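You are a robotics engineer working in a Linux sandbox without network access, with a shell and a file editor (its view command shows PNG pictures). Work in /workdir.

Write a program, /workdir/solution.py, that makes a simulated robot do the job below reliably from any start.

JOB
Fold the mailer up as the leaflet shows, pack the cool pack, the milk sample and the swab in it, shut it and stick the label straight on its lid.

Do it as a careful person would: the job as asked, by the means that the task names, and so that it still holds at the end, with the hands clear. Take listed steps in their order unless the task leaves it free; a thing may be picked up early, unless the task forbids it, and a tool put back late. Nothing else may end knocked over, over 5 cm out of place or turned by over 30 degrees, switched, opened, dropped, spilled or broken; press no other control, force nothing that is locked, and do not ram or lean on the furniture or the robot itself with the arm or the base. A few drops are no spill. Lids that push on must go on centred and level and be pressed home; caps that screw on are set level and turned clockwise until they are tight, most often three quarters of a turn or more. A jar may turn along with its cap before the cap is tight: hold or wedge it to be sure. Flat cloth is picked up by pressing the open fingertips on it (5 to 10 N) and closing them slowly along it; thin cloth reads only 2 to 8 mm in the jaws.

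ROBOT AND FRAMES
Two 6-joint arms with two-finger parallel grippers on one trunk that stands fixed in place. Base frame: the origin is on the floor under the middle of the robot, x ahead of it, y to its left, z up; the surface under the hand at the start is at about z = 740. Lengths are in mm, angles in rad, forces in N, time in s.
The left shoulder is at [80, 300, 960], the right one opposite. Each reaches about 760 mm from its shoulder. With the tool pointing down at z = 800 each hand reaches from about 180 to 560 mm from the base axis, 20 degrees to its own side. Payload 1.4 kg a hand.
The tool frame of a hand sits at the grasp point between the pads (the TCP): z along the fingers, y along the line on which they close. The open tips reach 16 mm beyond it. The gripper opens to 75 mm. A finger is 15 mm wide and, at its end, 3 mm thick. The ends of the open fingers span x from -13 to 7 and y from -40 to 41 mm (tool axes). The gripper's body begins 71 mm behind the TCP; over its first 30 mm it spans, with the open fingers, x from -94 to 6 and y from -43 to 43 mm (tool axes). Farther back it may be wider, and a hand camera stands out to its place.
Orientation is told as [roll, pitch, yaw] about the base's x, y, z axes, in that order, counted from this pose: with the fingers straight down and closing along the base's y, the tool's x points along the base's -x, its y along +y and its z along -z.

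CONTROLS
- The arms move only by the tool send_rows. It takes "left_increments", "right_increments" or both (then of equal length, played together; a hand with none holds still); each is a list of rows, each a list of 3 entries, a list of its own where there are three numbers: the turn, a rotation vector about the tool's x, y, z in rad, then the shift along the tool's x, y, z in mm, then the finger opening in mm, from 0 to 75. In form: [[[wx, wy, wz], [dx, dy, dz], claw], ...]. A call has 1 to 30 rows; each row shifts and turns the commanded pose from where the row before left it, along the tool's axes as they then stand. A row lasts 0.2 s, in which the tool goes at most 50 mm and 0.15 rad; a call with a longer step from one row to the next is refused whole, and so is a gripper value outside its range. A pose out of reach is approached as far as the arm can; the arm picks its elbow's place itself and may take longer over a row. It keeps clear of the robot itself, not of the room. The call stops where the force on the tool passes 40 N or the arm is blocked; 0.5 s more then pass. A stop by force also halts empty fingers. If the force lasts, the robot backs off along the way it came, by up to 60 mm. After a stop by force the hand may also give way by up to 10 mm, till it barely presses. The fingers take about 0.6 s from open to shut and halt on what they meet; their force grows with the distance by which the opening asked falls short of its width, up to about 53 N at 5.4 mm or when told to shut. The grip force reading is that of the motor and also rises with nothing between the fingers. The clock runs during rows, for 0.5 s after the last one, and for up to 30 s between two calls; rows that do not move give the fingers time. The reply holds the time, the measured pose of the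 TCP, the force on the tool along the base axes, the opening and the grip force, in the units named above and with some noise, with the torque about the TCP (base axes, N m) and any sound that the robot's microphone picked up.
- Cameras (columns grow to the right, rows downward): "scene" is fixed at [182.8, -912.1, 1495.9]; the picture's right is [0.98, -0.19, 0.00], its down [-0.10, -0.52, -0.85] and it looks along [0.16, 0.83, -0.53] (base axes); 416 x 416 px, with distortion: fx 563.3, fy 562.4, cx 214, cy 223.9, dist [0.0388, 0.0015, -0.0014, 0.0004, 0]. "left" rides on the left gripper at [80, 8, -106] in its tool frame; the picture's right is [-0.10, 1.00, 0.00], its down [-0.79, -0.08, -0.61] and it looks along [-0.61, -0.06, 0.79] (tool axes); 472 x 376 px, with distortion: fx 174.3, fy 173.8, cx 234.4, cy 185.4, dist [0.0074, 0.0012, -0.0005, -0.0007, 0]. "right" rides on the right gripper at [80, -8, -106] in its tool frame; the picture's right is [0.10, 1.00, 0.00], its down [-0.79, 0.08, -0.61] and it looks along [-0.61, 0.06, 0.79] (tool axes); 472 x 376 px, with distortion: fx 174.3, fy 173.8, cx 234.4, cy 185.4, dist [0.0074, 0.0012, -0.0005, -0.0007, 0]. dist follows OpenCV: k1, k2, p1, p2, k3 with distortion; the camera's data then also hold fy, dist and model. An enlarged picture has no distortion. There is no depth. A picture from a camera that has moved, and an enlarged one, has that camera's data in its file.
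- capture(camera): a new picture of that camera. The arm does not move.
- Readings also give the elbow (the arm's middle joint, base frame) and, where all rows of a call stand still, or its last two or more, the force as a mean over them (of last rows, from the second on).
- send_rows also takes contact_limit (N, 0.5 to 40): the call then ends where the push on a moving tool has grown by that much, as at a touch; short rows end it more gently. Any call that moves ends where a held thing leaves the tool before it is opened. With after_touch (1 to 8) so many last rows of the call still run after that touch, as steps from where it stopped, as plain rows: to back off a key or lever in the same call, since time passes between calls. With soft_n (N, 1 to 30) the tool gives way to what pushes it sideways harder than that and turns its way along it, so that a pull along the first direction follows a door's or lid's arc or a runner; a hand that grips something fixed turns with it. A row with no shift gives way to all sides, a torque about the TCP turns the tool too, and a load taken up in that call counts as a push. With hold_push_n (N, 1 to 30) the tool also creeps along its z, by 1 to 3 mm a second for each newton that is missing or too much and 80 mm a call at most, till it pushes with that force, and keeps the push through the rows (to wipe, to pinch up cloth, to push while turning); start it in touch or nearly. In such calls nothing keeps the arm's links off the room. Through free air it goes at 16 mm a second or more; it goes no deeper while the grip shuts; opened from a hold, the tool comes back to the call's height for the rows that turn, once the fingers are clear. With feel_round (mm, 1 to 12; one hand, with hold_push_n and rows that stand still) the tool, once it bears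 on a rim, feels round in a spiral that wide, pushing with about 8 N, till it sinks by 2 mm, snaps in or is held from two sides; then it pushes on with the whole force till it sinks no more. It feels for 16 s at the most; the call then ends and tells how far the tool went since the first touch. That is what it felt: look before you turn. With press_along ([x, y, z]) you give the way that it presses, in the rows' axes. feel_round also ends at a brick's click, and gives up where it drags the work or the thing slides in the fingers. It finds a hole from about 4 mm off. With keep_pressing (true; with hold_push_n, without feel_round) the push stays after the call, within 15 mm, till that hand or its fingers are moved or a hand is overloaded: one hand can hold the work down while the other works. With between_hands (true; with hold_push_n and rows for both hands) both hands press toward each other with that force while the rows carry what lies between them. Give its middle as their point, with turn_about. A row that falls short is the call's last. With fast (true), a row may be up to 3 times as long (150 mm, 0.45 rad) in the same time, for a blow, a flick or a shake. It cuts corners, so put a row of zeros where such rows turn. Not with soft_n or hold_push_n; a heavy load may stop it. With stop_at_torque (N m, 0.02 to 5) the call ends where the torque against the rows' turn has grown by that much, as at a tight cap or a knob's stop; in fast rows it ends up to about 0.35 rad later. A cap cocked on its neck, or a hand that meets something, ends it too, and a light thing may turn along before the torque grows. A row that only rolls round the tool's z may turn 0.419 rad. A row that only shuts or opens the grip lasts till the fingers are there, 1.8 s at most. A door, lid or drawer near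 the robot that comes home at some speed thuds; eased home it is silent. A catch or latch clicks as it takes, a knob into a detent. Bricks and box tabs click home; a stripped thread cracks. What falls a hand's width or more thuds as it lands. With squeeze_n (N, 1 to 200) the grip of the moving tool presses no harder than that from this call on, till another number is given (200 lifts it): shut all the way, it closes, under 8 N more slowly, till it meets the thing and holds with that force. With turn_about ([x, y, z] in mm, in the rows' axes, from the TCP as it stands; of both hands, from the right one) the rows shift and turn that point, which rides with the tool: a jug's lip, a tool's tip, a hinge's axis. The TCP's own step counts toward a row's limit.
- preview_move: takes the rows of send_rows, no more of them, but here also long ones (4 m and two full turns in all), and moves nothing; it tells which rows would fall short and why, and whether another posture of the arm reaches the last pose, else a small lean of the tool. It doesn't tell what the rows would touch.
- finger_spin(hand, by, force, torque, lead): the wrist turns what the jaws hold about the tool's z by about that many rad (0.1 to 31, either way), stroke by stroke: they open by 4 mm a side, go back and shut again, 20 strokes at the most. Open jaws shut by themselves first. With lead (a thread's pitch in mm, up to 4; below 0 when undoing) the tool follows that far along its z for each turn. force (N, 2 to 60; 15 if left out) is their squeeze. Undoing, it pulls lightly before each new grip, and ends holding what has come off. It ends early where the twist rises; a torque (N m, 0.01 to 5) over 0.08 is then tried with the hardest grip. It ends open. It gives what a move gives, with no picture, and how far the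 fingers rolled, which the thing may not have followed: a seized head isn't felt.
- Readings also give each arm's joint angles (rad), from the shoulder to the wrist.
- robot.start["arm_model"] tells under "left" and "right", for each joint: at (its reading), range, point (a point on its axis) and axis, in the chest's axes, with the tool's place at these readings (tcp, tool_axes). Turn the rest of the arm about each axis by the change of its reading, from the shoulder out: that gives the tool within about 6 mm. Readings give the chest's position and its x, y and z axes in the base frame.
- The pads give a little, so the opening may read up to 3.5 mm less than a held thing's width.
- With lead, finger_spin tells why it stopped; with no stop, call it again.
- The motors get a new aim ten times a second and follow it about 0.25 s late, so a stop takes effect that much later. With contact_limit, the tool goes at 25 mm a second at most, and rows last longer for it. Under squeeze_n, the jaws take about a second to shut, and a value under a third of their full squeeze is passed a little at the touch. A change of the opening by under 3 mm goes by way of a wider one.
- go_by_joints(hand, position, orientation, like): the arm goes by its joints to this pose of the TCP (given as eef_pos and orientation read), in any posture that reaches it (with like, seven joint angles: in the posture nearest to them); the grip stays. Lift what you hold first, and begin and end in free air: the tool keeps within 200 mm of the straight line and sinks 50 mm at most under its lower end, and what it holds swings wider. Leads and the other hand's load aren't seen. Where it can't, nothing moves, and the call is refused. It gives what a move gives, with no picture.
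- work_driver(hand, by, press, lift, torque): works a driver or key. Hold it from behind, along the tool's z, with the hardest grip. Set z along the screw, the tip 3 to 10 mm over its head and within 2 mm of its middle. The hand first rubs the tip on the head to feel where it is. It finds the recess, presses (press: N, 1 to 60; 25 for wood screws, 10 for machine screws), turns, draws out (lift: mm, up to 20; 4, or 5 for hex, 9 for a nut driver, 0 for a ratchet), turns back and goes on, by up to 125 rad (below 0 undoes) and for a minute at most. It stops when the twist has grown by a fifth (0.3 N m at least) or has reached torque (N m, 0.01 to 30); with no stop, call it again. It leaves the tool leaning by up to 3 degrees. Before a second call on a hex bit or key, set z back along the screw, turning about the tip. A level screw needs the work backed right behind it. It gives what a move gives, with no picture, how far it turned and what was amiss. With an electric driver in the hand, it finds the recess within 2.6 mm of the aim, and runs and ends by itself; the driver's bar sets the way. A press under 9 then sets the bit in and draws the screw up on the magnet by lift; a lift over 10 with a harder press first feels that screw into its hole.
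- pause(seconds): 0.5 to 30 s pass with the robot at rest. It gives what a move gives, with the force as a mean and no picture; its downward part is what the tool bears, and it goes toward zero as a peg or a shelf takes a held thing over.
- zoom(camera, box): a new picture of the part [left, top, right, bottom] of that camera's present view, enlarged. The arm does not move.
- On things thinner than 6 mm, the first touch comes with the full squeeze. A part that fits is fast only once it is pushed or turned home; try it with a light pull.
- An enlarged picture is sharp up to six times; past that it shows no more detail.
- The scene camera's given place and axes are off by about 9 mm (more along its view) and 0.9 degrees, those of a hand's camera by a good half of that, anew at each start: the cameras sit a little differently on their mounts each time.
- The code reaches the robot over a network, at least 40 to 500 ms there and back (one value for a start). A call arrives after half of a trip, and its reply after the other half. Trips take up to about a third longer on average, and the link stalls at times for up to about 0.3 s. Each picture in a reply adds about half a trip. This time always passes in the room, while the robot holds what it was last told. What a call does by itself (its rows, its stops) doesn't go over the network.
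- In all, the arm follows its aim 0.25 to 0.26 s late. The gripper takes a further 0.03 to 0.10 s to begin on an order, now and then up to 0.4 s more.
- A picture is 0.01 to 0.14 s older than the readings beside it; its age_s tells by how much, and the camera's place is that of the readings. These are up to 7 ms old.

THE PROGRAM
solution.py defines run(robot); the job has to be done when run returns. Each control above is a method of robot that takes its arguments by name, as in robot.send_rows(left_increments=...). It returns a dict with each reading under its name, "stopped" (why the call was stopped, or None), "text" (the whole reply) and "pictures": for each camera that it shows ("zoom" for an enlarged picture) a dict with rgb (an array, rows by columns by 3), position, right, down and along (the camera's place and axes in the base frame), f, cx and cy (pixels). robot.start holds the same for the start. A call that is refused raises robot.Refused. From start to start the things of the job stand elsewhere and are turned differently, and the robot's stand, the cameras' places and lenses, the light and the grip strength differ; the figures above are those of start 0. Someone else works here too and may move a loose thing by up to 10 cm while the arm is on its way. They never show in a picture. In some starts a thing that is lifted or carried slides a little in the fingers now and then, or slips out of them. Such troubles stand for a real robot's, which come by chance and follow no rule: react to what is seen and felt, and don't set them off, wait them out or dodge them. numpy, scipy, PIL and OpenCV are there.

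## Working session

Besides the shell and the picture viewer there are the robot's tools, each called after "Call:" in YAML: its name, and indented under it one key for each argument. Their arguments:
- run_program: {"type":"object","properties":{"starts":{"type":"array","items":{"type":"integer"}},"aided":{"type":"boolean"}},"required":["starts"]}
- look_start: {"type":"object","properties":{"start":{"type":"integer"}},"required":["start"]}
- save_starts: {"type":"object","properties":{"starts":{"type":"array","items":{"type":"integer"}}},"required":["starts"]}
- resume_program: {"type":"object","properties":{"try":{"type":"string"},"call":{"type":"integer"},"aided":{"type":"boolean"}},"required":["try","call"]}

Start 0 reads:
time: 0.0
left_eef_pos: [305.1, 303.8, 955.7]
left_orientation: [0.007, 0.0, -0.004]
left_ft_force: [-0.4, -1.3, -0.8]
left_moment: [0.0, 0.04, 0.0]
left_gripper_width: 74.9
left_grasp_force: 0.0
left_joint angles: [-0.009, 0.068, 0.0, 1.852, 1.222, 1.578, -0.012]
left_elbow: [97.3, 301.5, 1220.0]
right_eef_pos: [272.9, -13.2, 982.0]
right_orientation: [0.007, 0.0, 0.001]
right_ft_force: [-0.3, -0.1, -0.4]
right_moment: [-0.02, 0.01, 0.0]
right_gripper_width: 75.0
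right_grasp_force: 0.2
right_joint angles: [0.838, 0.442, 0.0, 1.276, 1.419, 1.567, 0.836]
right_elbow: [149.6, -200.6, 1197.2]
chest position: [-0.0, -0.2, 960.0]
chest axes: [[1.0, 0.0, 0.0], [0.0, 1.0, 0.0], [0.0, 0.0, 1.0]]
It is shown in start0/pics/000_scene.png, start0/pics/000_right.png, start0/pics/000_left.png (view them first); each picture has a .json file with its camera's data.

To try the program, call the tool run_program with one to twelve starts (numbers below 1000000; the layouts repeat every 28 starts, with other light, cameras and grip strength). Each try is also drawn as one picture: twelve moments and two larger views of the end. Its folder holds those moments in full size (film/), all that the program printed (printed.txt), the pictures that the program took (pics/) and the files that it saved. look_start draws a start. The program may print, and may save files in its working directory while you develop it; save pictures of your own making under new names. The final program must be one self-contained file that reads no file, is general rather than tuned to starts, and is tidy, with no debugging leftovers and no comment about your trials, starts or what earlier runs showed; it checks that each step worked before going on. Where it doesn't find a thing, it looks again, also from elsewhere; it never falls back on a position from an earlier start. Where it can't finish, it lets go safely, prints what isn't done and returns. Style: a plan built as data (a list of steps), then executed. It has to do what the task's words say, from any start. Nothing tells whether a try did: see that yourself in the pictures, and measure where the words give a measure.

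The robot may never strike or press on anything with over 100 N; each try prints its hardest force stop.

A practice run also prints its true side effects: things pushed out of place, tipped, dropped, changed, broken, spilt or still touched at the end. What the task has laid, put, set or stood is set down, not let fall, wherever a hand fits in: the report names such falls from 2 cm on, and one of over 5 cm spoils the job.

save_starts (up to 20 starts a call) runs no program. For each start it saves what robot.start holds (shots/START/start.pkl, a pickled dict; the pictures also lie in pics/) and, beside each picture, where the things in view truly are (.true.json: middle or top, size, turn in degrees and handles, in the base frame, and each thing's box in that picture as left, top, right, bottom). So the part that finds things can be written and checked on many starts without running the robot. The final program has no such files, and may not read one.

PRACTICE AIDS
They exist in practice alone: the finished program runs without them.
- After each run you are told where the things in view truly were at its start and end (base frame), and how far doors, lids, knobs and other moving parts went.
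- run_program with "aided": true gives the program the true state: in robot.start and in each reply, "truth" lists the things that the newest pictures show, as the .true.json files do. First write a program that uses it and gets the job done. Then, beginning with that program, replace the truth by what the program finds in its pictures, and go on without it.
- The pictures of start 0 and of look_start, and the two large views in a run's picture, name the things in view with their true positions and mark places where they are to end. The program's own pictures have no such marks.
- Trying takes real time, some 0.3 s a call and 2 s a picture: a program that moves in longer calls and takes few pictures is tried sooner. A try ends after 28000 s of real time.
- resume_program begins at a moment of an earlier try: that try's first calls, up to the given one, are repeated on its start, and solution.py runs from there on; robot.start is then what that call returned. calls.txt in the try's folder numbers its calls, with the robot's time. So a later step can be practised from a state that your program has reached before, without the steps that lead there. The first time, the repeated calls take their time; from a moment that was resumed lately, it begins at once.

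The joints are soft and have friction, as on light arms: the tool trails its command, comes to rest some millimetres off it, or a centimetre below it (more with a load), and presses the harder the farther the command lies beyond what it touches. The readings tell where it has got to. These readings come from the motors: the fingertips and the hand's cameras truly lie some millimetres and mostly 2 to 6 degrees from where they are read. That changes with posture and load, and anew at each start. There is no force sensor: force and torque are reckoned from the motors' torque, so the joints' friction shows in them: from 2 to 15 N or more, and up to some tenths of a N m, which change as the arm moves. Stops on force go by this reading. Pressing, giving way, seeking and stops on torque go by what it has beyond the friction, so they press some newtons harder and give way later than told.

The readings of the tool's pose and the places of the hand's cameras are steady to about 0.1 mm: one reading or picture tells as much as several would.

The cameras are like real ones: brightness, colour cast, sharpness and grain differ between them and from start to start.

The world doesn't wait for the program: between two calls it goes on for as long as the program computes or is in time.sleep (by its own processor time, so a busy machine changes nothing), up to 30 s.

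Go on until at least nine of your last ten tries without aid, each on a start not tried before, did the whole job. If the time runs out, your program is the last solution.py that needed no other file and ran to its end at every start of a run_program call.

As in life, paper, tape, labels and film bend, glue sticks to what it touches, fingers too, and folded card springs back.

```bash
cd /workdir; ls -laR . | head -50; cat start0/pics/*.json; nproc; free -g; python3 -V
```

```text
.:
total 16
drwxr-xr-x  4 agent agent 4096 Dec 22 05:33 .
drwxr-xr-x 22 root  root  4096 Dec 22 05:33 ..
drwxr-xr-x  2 agent agent 4096 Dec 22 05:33 pics
drwxr-xr-x  3 agent agent 4096 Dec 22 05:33 start0

./pics:
total 8
drwxr-xr-x 2 agent agent 4096 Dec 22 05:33 .
drwxr-xr-x 4 agent agent 4096 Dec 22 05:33 ..

./start0:
total 12
drwxr-xr-x 3 agent agent 4096 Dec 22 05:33 .
drwxr-xr-x 4 agent agent 4096 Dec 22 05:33 ..
drwxr-xr-x 2 agent agent 4096 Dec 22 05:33 pics

./start0/pics:
total 728
drwxr-xr-x 2 agent agent   4096 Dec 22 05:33 .
drwxr-xr-x 3 agent agent   4096 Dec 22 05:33 ..
-rw-r--r-- 1 agent agent    275 Jan  1  1970 000_left.json
-rw-r--r-- 1 agent agent 234583 Jan  1  1970 000_left.png
-rw-r--r-- 1 agent agent    273 Jan  1  1970 000_right.json
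-rw-r--r-- 1 agent agent 234327 Jan  1  1970 000_right.png
-rw-r--r-- 1 agent agent    274 Jan  1  1970 000_scene.json
-rw-r--r-- 1 agent agent 248719 Jan  1  1970 000_scene.png
{"position": [226.1, 311.1, 1062.7], "right": [0.1013, 0.9949, 0.0069], "down": [0.7876, -0.0844, 0.6103], "along": [0.6078, -0.0564, -0.792], "f": 174.3, "cx": 234.4, "cy": 185.4, "fy": 173.8, "dist": [0.0074, 0.0012, -0.0005, -0.0007, 0], "model": "radial", "age_s": 0.032}{"position": [192.7, -22.7, 1088.5], "right": [-0.0996, 0.995, 0.0075], "down": [0.7877, 0.0743, 0.6115], "along": [0.6079, 0.0668, -0.7912], "f": 174.3, "cx": 234.4, "cy": 185.4, "fy": 173.8, "dist": [0.0074, 0.0012, -0.0005, -0.0007, 0], "model": "radial", "age_s": 0.02}{"position": [182.8, -912.1, 1495.9], "right": [0.9815, -0.1916, 0.0], "down": [-0.1008, -0.5162, -0.8505], "along": [0.163, 0.8348, -0.5259], "f": 563.3, "cx": 214.0, "cy": 223.9, "fy": 562.4, "dist": [0.0388, 0.0015, -0.0014, 0.0004, 0], "model": "radial", "age_s": 0.035}2
               total        used        free      shared  buff/cache   available
Mem:               3           0           3           0           0           3
Swap:              0           0           0
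Python 3.13.15
```

View /workdir/start0/pics/000_scene.png

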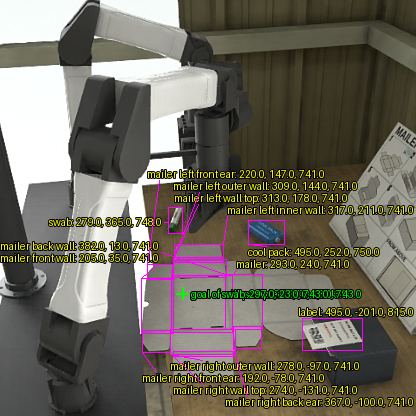

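View /workdir/start0/pics/000_right.png

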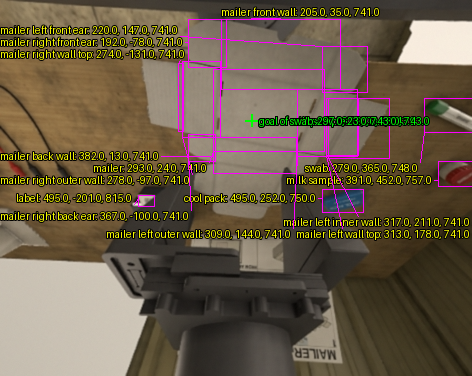

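View /workdir/start0/pics/000_left.png

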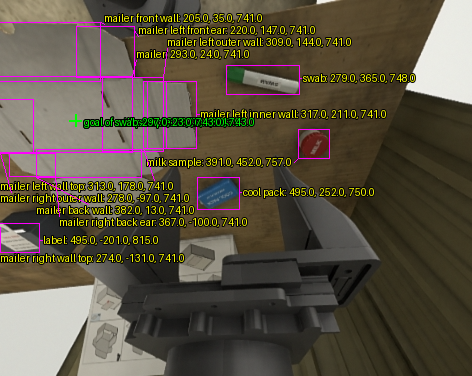

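Call:
save_starts:
  starts: [0,1,2,3,4,5,6,7,8,9,10,11,12,13,14,15,16,17,18,19]

```text
shots/0: start.pkl, pics/000_scene.true.json, pics/000_right.true.json, pics/000_left.true.json
shots/1: start.pkl, pics/000_scene.true.json, pics/000_right.true.json, pics/000_left.true.json
shots/2: start.pkl, pics/000_scene.true.json, pics/000_right.true.json, pics/000_left.true.json
shots/3: start.pkl, pics/000_scene.true.json, pics/000_right.true.json, pics/000_left.true.json
shots/4: start.pkl, pics/000_scene.true.json, pics/000_right.true.json, pics/000_left.true.json
shots/5: start.pkl, pics/000_scene.true.json, pics/000_right.true.json, pics/000_left.true.json
shots/6: start.pkl, pics/000_scene.true.json, pics/000_right.true.json, pics/000_left.true.json
shots/7: start.pkl, pics/000_scene.true.json, pics/000_right.true.json, pics/000_left.true.json
shots/8: start.pkl, pics/000_scene.true.json, pics/000_right.true.json, pics/000_left.true.json
shots/9: start.pkl, pics/000_scene.true.json, pics/000_right.true.json, pics/000_left.true.json
shots/10: start.pkl, pics/000_scene.true.json, pics/000_right.true.json, pics/000_left.true.json
shots/11: start.pkl, pics/000_scene.true.json, pics/000_right.true.json, pics/000_left.true.json
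shots/12: start.pkl, pics/000_scene.true.json, pics/000_right.true.json, pics/000_left.true.json
shots/13: start.pkl, pics/000_scene.true.json, pics/000_right.true.json, pics/000_left.true.json
shots/14: start.pkl, pics/000_scene.true.json, pics/000_right.true.json, pics/000_left.true.json
shots/15: start.pkl, pics/000_scene.true.json, pics/000_right.true.json, pics/000_left.true.json
shots/16: start.pkl, pics/000_scene.true.json, pics/000_right.true.json, pics/000_left.true.json
shots/17: start.pkl, pics/000_scene.true.json, pics/000_right.true.json, pics/000_left.true.json
shots/18: start.pkl, pics/000_scene.true.json, pics/000_right.true.json, pics/000_left.true.json
shots/19: start.pkl, pics/000_scene.true.json, pics/000_right.true.json, pics/000_left.true.json
```

Call:
look_start:
  start: 1

```text
time: 0.0
left_eef_pos: [257.5, 465.8, 1025.4]
left_orientation: [0.01, 0.003, 0.002]
left_ft_force: [0.6, 0.0, -0.4]
left_moment: [0.02, -0.04, 0.01]
left_gripper_width: 75.0
left_grasp_force: 0.1
left_joint angles: [-0.597, 0.089, 0.0, 1.553, 1.496, 1.581, -0.595]
left_elbow: [93.8, 323.1, 1222.5]
right_eef_pos: [261.7, -82.0, 987.1]
right_orientation: [0.002, -0.004, 0.0]
right_ft_force: [0.6, 0.0, 0.3]
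right_moment: [-0.02, -0.02, 0.02]
right_gripper_width: 74.9
right_grasp_force: 0.0
right_joint angles: [0.728, 0.213, 0.0, 1.56, 1.365, 1.573, 0.728]
right_elbow: [115.4, -249.0, 1218.4]
chest position: [0.0, -0.1, 960.0]
chest axes: [[1.0, -0.0004, 0.0], [0.0004, 1.0, 0.0], [0.0, 0.0, 1.0]]
pictures: runs/002_start1/pics/000_scene.png, runs/002_start1/pics/000_right.png, runs/002_start1/pics/000_left.png
```

Call:
save_starts:
  starts: [20,21,22,23,24,25,26,27]

```text
shots/20: start.pkl, pics/000_scene.true.json, pics/000_right.true.json, pics/000_left.true.json
shots/21: start.pkl, pics/000_scene.true.json, pics/000_right.true.json, pics/000_left.true.json
shots/22: start.pkl, pics/000_scene.true.json, pics/000_right.true.json, pics/000_left.true.json
shots/23: start.pkl, pics/000_scene.true.json, pics/000_right.true.json, pics/000_left.true.json
shots/24: start.pkl, pics/000_scene.true.json, pics/000_right.true.json, pics/000_left.true.json
shots/25: start.pkl, pics/000_scene.true.json, pics/000_right.true.json, pics/000_left.true.json
shots/26: start.pkl, pics/000_scene.true.json, pics/000_right.true.json, pics/000_left.true.json
shots/27: start.pkl, pics/000_scene.true.json, pics/000_right.true.json, pics/000_left.true.json
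```

```bash
cd /workdir; ls shots/0 shots/0/pics; cat shots/0/pics/000_scene.true.json; echo; cat shots/0/pics/000_left.true.json; python3 -c "
import pickle
d=pickle.load(open('shots/0/start.pkl','rb'))
for k,v in d.items():
    if k!='pictures': print(k, v)
print({k:{a:(b if a!='rgb' else b.shape) for a,b in v.items()} for k,v in d['pictures'].items()})
"
```

```text
shots/0:
pics
start.pkl

shots/0/pics:
000_left.json
000_left.png
000_left.true.json
000_right.json
000_right.png
000_right.true.json
000_scene.json
000_scene.png
000_scene.true.json
{"time_s": 0.0, "things": [{"name": "mailer", "centre": [293.0, 24.0, 741.0], "size": [181.0, 118.0, 3.0], "yaw": -97.0, "tilt": 0, "foot_top_z": [740.0, 743.0], "box": [171, 275, 232, 332]}, {"name": "cool pack", "centre": [495.0, 252.0, 750.0], "size": [94.0, 50.0, 20.0], "yaw": -66.0, "tilt": 0, "foot_top_z": [740.0, 760.0], "box": [248, 220, 284, 244]}, {"name": "mailer inside", "top": [297.0, 23.0, 743.0], "size": [137.0, 91.0], "yaw": -97.0}, {"name": "milk sample", "centre": [391.0, 452.0, 757.0], "size": [46.0, 46.0, 34.0], "yaw": 160.0, "tilt": 0, "foot_top_z": [740.0, 774.0]}, {"name": "swab", "centre": [279.0, 365.0, 748.0], "size": [113.0, 20.0, 17.0], "yaw": -108.0, "tilt": 0, "foot_top_z": [740.0, 757.0], "box": [168, 207, 182, 233]}, {"name": "label", "centre": [495.0, -201.0, 815.0], "size": [60.0, 90.0, 0.0], "yaw": -89.0, "tilt": 0, "foot_top_z": [814.0, 816.0], "box": [302, 318, 362, 350]}, {"name": "mailer left inner wall", "centre": [317.0, 211.0, 741.0], "handles": [[320.0, 233.0, 741.0]], "moves": "turns", "axis": [0.99, -0.12, 0.0], "pivot": [313.0, 181.0, 741.0], "now": 0.0, "shut_open": [90.0, 0.0], "box": [174, 244, 223, 260]}, {"name": "mailer left wall top", "centre": [313.0, 178.0, 741.0], "moves":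 "turns", "axis": [0.99, -0.12, 0.0], "pivot": [312.0, 174.0, 741.0], "now": 0.0, "shut_open": [90.0, 0.0], "box": [174, 257, 223, 262]}, {"name": "mailer right outer wall", "centre": [278.0, -97.0, 741.0], "moves": "turns", "axis": [-0.99, 0.12, 0.0], "pivot": [282.0, -66.0, 741.0], "now": -0.0, "shut_open": [90.0, 0.0], "box": [170, 329, 235, 354]}, {"name": "mailer front wall", "centre": [205.0, 35.0, 741.0], "moves": "turns", "axis": [0.12, 0.99, 0.0], "pivot": [235.0, 31.0, 741.0], "now": -0.0, "shut_open": [90.0, 0.0], "box": [141, 278, 173, 333]}, {"name": "mailer right front ear", "centre": [192.0, -78.0, 741.0], "handles": [[193.0, -99.0, 741.0]], "moves": "turns", "axis": [-0.99, 0.12, 0.0], "pivot": [193.0, -52.0, 741.0], "now": -0.0, "shut_open": [90.0, 0.0], "box": [142, 330, 170, 352]}, {"name": "mailer back wall", "centre": [382.0, 13.0, 741.0], "moves": "turns", "axis": [-0.12, -0.99, 0.0], "pivot": [352.0, 16.0, 741.0], "now": -0.0, "shut_open": [90.0, 0.0], "box": [225, 274, 262, 329]}, {"name": "mailer right wall top", "centre": [274.0, -131.0, 741.0], "moves": "turns", "axis": [-0.99, 0.12, 0.0], "pivot": [275.0, -127.0, 741.0], "now": 0.0, "shut_open": [90.0, 0.0], "box": [173, 351, 233, 356]}, {"name": "mailer left outer wall", "centre": [309.0, 144.0, 741.0], "moves": "turns", "axis": [0.99, -0.12, 0.0], "pivot": [305.0, 114.0, 741.0], "now": -0.0, "shut_open": [90.0, 0.0], "box": [173, 259, 226, 277]}, {"name": "mailer right back ear", "centre": [367.0, -100.0, 741.0], "handles": [[360.0, -120.0, 741.0]], "moves": "turns", "axis": [-0.99, 0.12, 0.0], "pivot": [372.0, -74.0, 741.0], "now": 0.0, "shut_open": [90.0, 0.0], "box": [233, 326, 261, 348]}, {"name": "mailer left front ear", "centre": [220.0, 147.0, 741.0], "handles": [[227.0, 167.0, 741.0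]], "moves": "turns", "axis": [0.99, -0.12, 0.0], "pivot": [215.0, 122.0, 741.0], "now": -0.0, "shut_open": [90.0, 0.0], "box": [147, 264, 172, 279]}]}
{"time_s": 0.0, "things": [{"name": "mailer", "centre": [293.0, 24.0, 741.0], "size": [181.0, 118.0, 3.0], "yaw": -97.0, "tilt": 0, "foot_top_z": [740.0, 743.0], "box": [-11, 76, 132, 152]}, {"name": "cool pack", "centre": [495.0, 252.0, 750.0], "size": [94.0, 50.0, 20.0], "yaw": -66.0, "tilt": 0, "foot_top_z": [740.0, 760.0], "box": [197, 177, 239, 209]}, {"name": "mailer inside", "top": [297.0, 23.0, 743.0], "size": [137.0, 91.0], "yaw": -97.0}, {"name": "milk sample", "centre": [391.0, 452.0, 757.0], "size": [46.0, 46.0, 34.0], "yaw": 160.0, "tilt": 0, "foot_top_z": [740.0, 774.0], "box": [298, 129, 329, 158]}, {"name": "swab", "centre": [279.0, 365.0, 748.0], "size": [113.0, 20.0, 17.0], "yaw": -108.0, "tilt": 0, "foot_top_z": [740.0, 757.0], "box": [226, 65, 299, 94]}, {"name": "label", "centre": [495.0, -201.0, 815.0], "size": [60.0, 90.0, 0.0], "yaw": -89.0, "tilt": 0, "foot_top_z": [814.0, 816.0], "box": [-10, 223, 39, 252]}, {"name": "mailer left inner wall", "centre": [317.0, 211.0, 741.0], "handles": [[320.0, 233.0, 741.0]], "moves": "turns", "axis": [0.99, -0.12, 0.0], "pivot": [313.0, 181.0, 741.0], "now": 0.0, "shut_open": [90.0, 0.0], "box": [147, 81, 196, 148]}, {"name": "mailer left wall top", "centre": [313.0, 178.0, 741.0], "moves": "turns", "axis": [0.99, -0.12, 0.0], "pivot": [312.0, 174.0, 741.0], "now": 0.0, "shut_open": [90.0, 0.0], "box": [143, 81, 166, 148]}, {"name": "mailer right outer wall", "centre": [278.0, -97.0, 741.0], "moves": "turns", "axis": [-0.99, 0.12, 0.0], "pivot": [282.0, -66.0, 741.0], "now": -0.0, "shut_open": [90.0, 0.0], "box": [-10, 99, 33, 153]}, {"name": "mailer front wall",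 "centre": [205.0, 35.0, 741.0], "moves": "turns", "axis": [0.12, 0.99, 0.0], "pivot": [235.0, 31.0, 741.0], "now": -0.0, "shut_open": [90.0, 0.0], "box": [-12, 22, 100, 81]}, {"name": "mailer right front ear", "centre": [192.0, -78.0, 741.0], "handles": [[193.0, -99.0, 741.0]], "moves": "turns", "axis": [-0.99, 0.12, 0.0], "pivot": [193.0, -52.0, 741.0], "now": -0.0, "shut_open": [90.0, 0.0]}, {"name": "mailer back wall", "centre": [382.0, 13.0, 741.0], "moves": "turns", "axis": [-0.12, -0.99, 0.0], "pivot": [352.0, 16.0, 741.0], "now": -0.0, "shut_open": [90.0, 0.0], "box": [36, 149, 141, 177]}, {"name": "mailer right wall top", "centre": [274.0, -131.0, 741.0], "moves": "turns", "axis": [-0.99, 0.12, 0.0], "pivot": [275.0, -127.0, 741.0], "now": 0.0, "shut_open": [90.0, 0.0], "box": [-10, 143, -2, 151]}, {"name": "mailer left outer wall", "centre": [309.0, 144.0, 741.0], "moves": "turns", "axis": [0.99, -0.12, 0.0], "pivot": [305.0, 114.0, 741.0], "now": -0.0, "shut_open": [90.0, 0.0], "box": [102, 77, 163, 151]}, {"name": "mailer right back ear", "centre": [367.0, -100.0, 741.0], "handles": [[360.0, -120.0, 741.0]], "moves": "turns", "axis": [-0.99, 0.12, 0.0], "pivot": [372.0, -74.0, 741.0], "now": 0.0, "shut_open": [90.0, 0.0], "box": [9, 153, 55, 176]}, {"name": "mailer left front ear", "centre": [220.0, 147.0, 741.0], "handles": [[227.0, 167.0, 741.0]], "moves": "turns", "axis": [0.99, -0.12, 0.0], "pivot": [215.0, 122.0, 741.0], "now": -0.0, "shut_open": [90.0, 0.0], "box": [76, 26, 134, 77]}]}stopped None
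text time: 0.0
left_eef_pos: [305.1, 303.8, 955.7]
left_orientation: [0.007, 0.0, -0.004]
left_ft_force: [-0.4, -1.3, -0.8]
left_moment: [0.0, 0.04, 0.0]
left_gripper_width: 74.9
left_grasp_force: 0.0
left_joint angles: [-0.009, 0.068, 0.0, 1.852, 1.222, 1.578, -0.012]
left_elbow: [97.3, 301.5, 1220.0]
right_eef_pos: [272.9, -13.2, 982.0]
right_orientation: [0.007, 0.0, 0.001]
right_ft_force: [-0.3, -0.1, -0.4]
right_moment: [-0.02, 0.01, 0.0]
right_gripper_width: 75.0
right_grasp_force: 0.2
right_joint angles: [0.838, 0.442, 0.0, 1.276, 1.419, 1.567, 0.836]
right_elbow: [149.6, -200.6, 1197.2]
chest position: [-0.0, -0.2, 960.0]
chest axes: [[1.0, 0.0, 0.0], [0.0, 1.0, 0.0], [0.0, 0.0, 1.0]]
time 0.0
left_eef_pos [305.1, 303.8, 955.7]
left_orientation [0.007, 0.0, -0.004]
left_ft_force [-0.4, -1.3, -0.8]
left_moment [0.0, 0.04, 0.0]
left_gripper_width 74.9
left_grasp_force 0.0
left_joint angles [-0.009, 0.068, 0.0, 1.852, 1.222, 1.578, -0.012]
left_elbow [97.3, 301.5, 1220.0]
right_eef_pos [272.9, -13.2, 982.0]
right_orientation [0.007, 0.0, 0.001]
right_ft_force [-0.3, -0.1, -0.4]
right_moment [-0.02, 0.01, 0.0]
right_gripper_width 75.0
right_grasp_force 0.2
right_joint angles [0.838, 0.442, 0.0, 1.276, 1.419, 1.567, 0.836]
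right_elbow [149.6, -200.6, 1197.2]
chest position [-0.0, -0.2, 960.0]
chest axes [[1.0, 0.0, 0.0], [0.0, 1.0, 0.0], [0.0, 0.0, 1.0]]
arm_model {'left': {'at': [-0.0089, 0.06894, 0.0, 1.8511, 1.22138, 1.5769, -0.01257], 'range': [[-2.58309, 3.01942], [-1.53589, 2.05949], [0.0, 0.0], [0.03491, 3.05433], [-1.53589, 1.53589], [0.03491, 3.10669], [-2.05949, 2.05949]], 'point': [[60.0, 300.0, -40.9], [80.0, 300.2, 0.0], [80.0, 300.2, 0.0], [98.2, 300.3, 263.4], [348.9, 302.6, 235.9], [388.4, 302.9, 161.9], [348.9, 302.8, 126.6]], 'axis': [[0.0, 0.0, -1.0], [-0.0089, 1.0, 0.0], [0.0, 0.0, 0.0], [-0.0089, 1.0, 0.0], [-0.0089, 1.0, 0.0], [1.0, 0.0089, 0.0002], [-0.0002, -0.0062, 1.0]], 'slides': [False, False, False, False, False, False, False], 'tcp': [304.9, 303.8, -4.4], 'tool_axes': [[-1.0, 0.0036, -0.0001], [0.0036, 1.0, 0.0062], [0.0002, 0.0062, -1.0]]}, 'right': {'at': [0.83846, 0.44087, 0.0, 1.27636, 1.41948, 1.56661, 0.83584], 'range': [[-2.58309, 3.01942], [-1.53589, 2.05949], [0.0, 0.0], [0.03491, 3.05433], [-1.53589, 1.53589], [0.03491, 3.10669], [-2.05949, 2.05949]], 'point': [[60.0, -300.0, -40.9], [73.4, -285.1, 0.0], [73.4, -285.1, 0.0], [148.7, -201.3, 238.8], [316.6, -14.6, 262.4], [343.3, 15.0, 188.6], [316.9, -14.1, 153.1]], 'axis': [[0.0, 0.0, 1.0], [-0.7436, 0.6686, 0.0], [0.0, 0.0, 0.0], [-0.7436, 0.6686, 0.0], [-0.7436, 0.6686, 0.0], [-0.6686, -0.7436, -0.005], [0.0003, 0.0065, -1.0]], 'slides': [False, False, False, False, False, False, False], 'tcp': [272.9, -13.4, 22.1], 'tool_axes': [[-1.0, -0.0026, -0.0003], [-0.0026, 1.0, 0.0065], [0.0003, 0.0065, -1.0]]}}
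{'scene': {'position': array([ 182.8, -912.1, 1495.9]), 'right': array([ 0.9815, -0.1916,  0.    ]), 'down': array([-0.1008, -0.5162, -0.8505]), 'along': array([ 0.163 ,  0.8348, -0.5259]), 'f': 563.3, 'cx': 214.0, 'cy': 223.9, 'fy': 562.4, 'dist': array([ 0.0388,  0.0015, -0.0014,  0.0004,  0.    ]), 'model': 'radial', 'age_s': 0.035, 'rgb': (416, 416, 3)}, 'right': {'position': array([ 192.7,  -22.7, 1088.5]), 'right': array([-0.0996,  0.995 ,  0.0075]), 'down': array([0.7877, 0.0743, 0.6115]), 'along': array([ 0.6079,  0.0668, -0.7912]), 'f': 174.3, 'cx': 234.4, 'cy': 185.4, 'fy': 173.8, 'dist': array([ 0.0074,  0.0012, -0.0005, -0.0007,  0.    ]), 'model': 'radial', 'age_s': 0.02, 'rgb': (376, 472, 3)}, 'left': {'position': array([ 226.1,  311.1, 1062.7]), 'right': array([0.1013, 0.9949, 0.0069]), 'down': array([ 0.7876, -0.0844,  0.6103]), 'along': array([ 0.6078, -0.0564, -0.792 ]), 'f': 174.3, 'cx': 234.4, 'cy': 185.4, 'fy': 173.8, 'dist': array([ 0.0074,  0.0012, -0.0005, -0.0007,  0.    ]), 'model': 'radial', 'age_s': 0.032, 'rgb': (376, 472, 3)}}
```

```bash
cd /workdir; mkdir -p tmp; cat > tmp/mont.py <<'E'
import sys,cv2,numpy as np
def mont(files,cols,scale=1,out='tmp/m.png',labels=None):
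    ims=[cv2.imread(f) if isinstance(f,str) else f for f in files]
    h=max(i.shape[0] for i in ims); w=max(i.shape[1] for i in ims)
    rows=(len(ims)+cols-1)//cols
    M=np.zeros((rows*h,cols*w,3),np.uint8)
    for k,i in enumerate(ims):
        i=i.copy()
        if labels: cv2.putText(i,str(labels[k]),(3,14),0,0.5,(0,255,255),1)
        M[k//cols*h:k//cols*h+i.shape[0],k%cols*w:k%cols*w+i.shape[1]]=i
    if scale!=1: M=cv2.resize(M,None,fx=scale,fy=scale,interpolation=cv2.INTER_CUBIC if scale>1 else cv2.INTER_AREA)
    cv2.imwrite(out,M)
E
python3 -c "
import sys; sys.path.insert(0,'tmp')
from mont import *
mont([f'shots/{i}/pics/000_scene.png' for i in range(12)],4,1,'tmp/m1.png',range(12))
mont([f'shots/{i}/pics/000_right.png' for i in range(12)],4,1,'tmp/m2.png',range(12))
"
python3 - <<'E'
import json
for s in range(28):
    T={}
    for c in ['scene','left','right']:
        for t in json.load(open(f'/workdir/shots/{s}/pics/000_{c}.true.json'))['things']: T[t['name']]=t
    print(s,' | '.join(f"{n[:5]} {[int(x) for x in T[n]['centre']]} {[int(x) for x in T[n]['size']]} {int(T[n]['yaw'])}" if n in T else n+' -' for n in ['mailer','cool pack','milk sample','swab','label']))
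    names=set(T) if s==0 else names|set(T)
print(names)
E
```

```text
0 maile [293, 24, 741] [181, 118, 3] -97 | cool  [495, 252, 750] [94, 50, 20] -66 | milk  [391, 452, 757] [46, 46, 34] 160 | swab [279, 365, 748] [113, 20, 17] -108 | label [495, -201, 815] [60, 90, 0] -89
1 maile [327, -90, 741] [181, 118, 3] -94 | cool  [417, 232, 750] [94, 50, 20] -113 | milk  [509, 301, 757] [46, 46, 34] -104 | swab [538, 145, 748] [113, 20, 17] 26 | label [498, -356, 815] [60, 90, 0] -96
2 maile [290, -57, 741] [181, 118, 3] -139 | cool  [220, 200, 750] [94, 50, 20] 179 | milk  [226, 309, 757] [46, 46, 34] -147 | swab [348, 208, 748] [113, 20, 17] 150 | label [239, -478, 815] [60, 90, 0] -68
3 maile [379, -66, 741] [181, 118, 3] -82 | cool  [646, 135, 750] [94, 50, 20] 62 | milk  [523, 244, 757] [46, 46, 34] 78 | swab [424, 240, 748] [113, 20, 17] 92 | label [467, -400, 815] [60, 90, 0] -55
4 maile [255, 9, 741] [181, 118, 3] -81 | cool  [357, 257, 750] [94, 50, 20] 172 | milk  [493, 211, 757] [46, 46, 34] -135 | swab [452, 363, 748] [113, 20, 17] 145 | label [485, -282, 815] [60, 90, 0] -130
5 maile [282, -75, 741] [181, 118, 3] -105 | cool  [324, 280, 750] [94, 50, 20] 146 | milk  [455, 128, 757] [46, 46, 34] -32 | swab [527, 182, 748] [113, 20, 17] 89 | label [415, -405, 815] [60, 90, 0] -115
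6 maile [362, -112, 741] [181, 118, 3] -96 | cool  [634, 198, 750] [94, 50, 20] -19 | milk  [412, 162, 757] [46, 46, 34] -158 | swab [519, 92, 748] [113, 20, 17] 176 | label [374, -502, 815] [60, 90, 0] -61
7 maile [392, -43, 741] [181, 118, 3] -83 | cool  [525, 230, 750] [94, 50, 20] 53 | milk  [261, 276, 757] [46, 46, 34] -55 | swab [453, 373, 748] [113, 20, 17] -63 | label [358, -398, 815] [60, 90, 0] -78
8 maile [426, -50, 741] [181, 118, 3] -74 | cool  [396, 345, 750] [94, 50, 20] -152 | milk  [537, 232, 757] [46, 46, 34] 118 | swab [637, 263, 748] [113, 20, 17] 77 | label [398, -356, 815] [60, 90, 0] -109
9 maile [465, 16, 741] [181, 118, 3] -123 | cool  [479, 372, 750] [94, 50, 20] -139 | milk  [368, 216, 757] [46, 46, 34] 20 | swab [675, 188, 748] [113, 20, 17] -82 | label [496, -418, 815] [60, 90, 0] -81
10 maile [320, -18, 741] [181, 118, 3] -105 | cool  [420, 240, 750] [94, 50, 20] 73 | milk  [519, 135, 757] [46, 46, 34] -55 | swab [599, 239, 748] [113, 20, 17] -113 | label [535, -385, 815] [60, 90, 0] -75
11 maile [355, -67, 741] [181, 118, 3] -113 | cool  [277, 239, 750] [94, 50, 20] -135 | milk  [405, 429, 757] [46, 46, 34] 171 | swab [617, 227, 748] [113, 20, 17] 44 | label [408, -363, 815] [60, 90, 0] -109
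12 maile [355, 21, 741] [181, 118, 3] -73 | cool  [363, 416, 750] [94, 50, 20] -104 | milk  [533, 256, 757] [46, 46, 34] 48 | swab [436, 261, 748] [113, 20, 17] 73 | label [440, -296, 815] [60, 90, 0] -96
13 maile [344, -38, 741] [181, 118, 3] -128 | cool  [333, 299, 750] [94, 50, 20] -135 | milk  [222, 245, 757] [46, 46, 34] 148 | swab [497, 265, 748] [113, 20, 17] -24 | label [375, -403, 815] [60, 90, 0] -84
14 maile [424, 53, 741] [181, 118, 3] -54 | cool  [416, 331, 750] [94, 50, 20] -82 | milk  [309, 314, 757] [46, 46, 34] 7 | swab [561, 375, 748] [113, 20, 17] -41 | label [512, -341, 815] [60, 90, 0] -101
15 maile [333, -86, 741] [181, 118, 3] -90 | cool  [481, 257, 750] [94, 50, 20] 6 | milk  [385, 231, 757] [46, 46, 34] -167 | swab [626, 180, 748] [113, 20, 17] 62 | label [536, -360, 815] [60, 90, 0] -91
16 maile [432, 69, 741] [181, 118, 3] -124 | cool  [452, 289, 750] [94, 50, 20] 82 | milk  [363, 315, 757] [46, 46, 34] 28 | swab [639, 267, 748] [113, 20, 17] -106 | label [606, -245, 815] [60, 90, 0] -81
17 maile [337, -147, 741] [181, 118, 3] -99 | cool  [320, 183, 750] [94, 50, 20] -58 | milk  [487, 227, 757] [46, 46, 34] 155 | swab [582, 41, 748] [113, 20, 17] 88 | label [552, -466, 815] [60, 90, 0] -87
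18 maile [497, 70, 741] [181, 118, 3] 103 | cool  [455, 439, 750] [94, 50, 20] -50 | milk  [266, 327, 757] [46, 46, 34] 23 | swab [613, 325, 748] [113, 20, 17] 83 | label [524, -260, 815] [60, 90, 0] -91
19 maile [331, -69, 741] [181, 118, 3] -103 | cool  [279, 256, 750] [94, 50, 20] 86 | milk  [407, 241, 757] [46, 46, 34] -34 | swab [545, 206, 748] [113, 20, 17] 131 | label [422, -390, 815] [60, 90, 0] -106
20 maile [322, -101, 741] [181, 118, 3] -90 | cool  [577, 114, 750] [94, 50, 20] -100 | milk  [313, 180, 757] [46, 46, 34] 135 | swab [430, 139, 748] [113, 20, 17] 157 | label [342, -446, 815] [60, 90, 0] -122
21 maile [354, -103, 741] [181, 118, 3] -91 | cool  [573, 236, 750] [94, 50, 20] -77 | milk  [309, 293, 757] [46, 46, 34] -122 | swab [255, 163, 748] [113, 20, 17] 90 | label [533, -410, 815] [60, 90, 0] -56
22 maile [349, -43, 741] [181, 118, 3] -87 | cool  [464, 271, 750] [94, 50, 20] -148 | milk  [408, 379, 757] [46, 46, 34] -151 | swab [607, 174, 748] [113, 20, 17] -168 | label [401, -408, 815] [60, 90, 0] -126
23 maile [414, 66, 741] [181, 118, 3] -119 | cool  [579, 472, 750] [94, 50, 20] 47 | milk  [428, 304, 757] [46, 46, 34] -167 | swab [635, 255, 748] [113, 20, 17] -49 | label [571, -226, 815] [60, 90, 0] -121
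24 maile [286, -107, 741] [181, 118, 3] -106 | cool  [310, 281, 750] [94, 50, 20] 20 | milk  [266, 157, 757] [46, 46, 34] 73 | swab [477, 161, 748] [113, 20, 17] 125 | label [436, -439, 815] [60, 90, 0] -102
25 maile [430, 83, 741] [181, 118, 3] -113 | cool  [614, 325, 750] [94, 50, 20] 0 | milk  [425, 420, 757] [46, 46, 34] -167 | swab [504, 513, 748] [113, 20, 17] 65 | label [509, -223, 815] [60, 90, 0] -116
26 maile [397, 40, 741] [181, 118, 3] -154 | cool  [367, 236, 750] [94, 50, 20] -41 | milk  [258, 228, 757] [46, 46, 34] -54 | swab [500, 269, 748] [113, 20, 17] 155 | label [498, -419, 815] [60, 90, 0] -117
27 maile [273, -6, 741] [181, 118, 3] -112 | cool  [350, 281, 750] [94, 50, 20] -177 | milk  [227, 316, 757] [46, 46, 34] 172 | swab [521, 151, 748] [113, 20, 17] 177 | label [519, -383, 815] [60, 90, 0] -52
{'mailer inside', 'mailer right back ear', 'mailer right lid wing', 'mailer left lid wing', 'mailer lid', 'cool pack', 'mailer left wall top', 'mailer left front ear', 'mailer back wall', 'mailer right inner wall', 'swab', 'mailer tuck flap', 'mailer left back ear', 'mailer right front ear', 'red plug', 'black lead', 'mailer left outer wall', 'mailer right outer wall', 'label', 'mailer left inner wall', 'mailer right wall top', 'black plug', 'milk sample', 'red lead', 'mailer', 'mailer front wall', 'label feeder'}
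```

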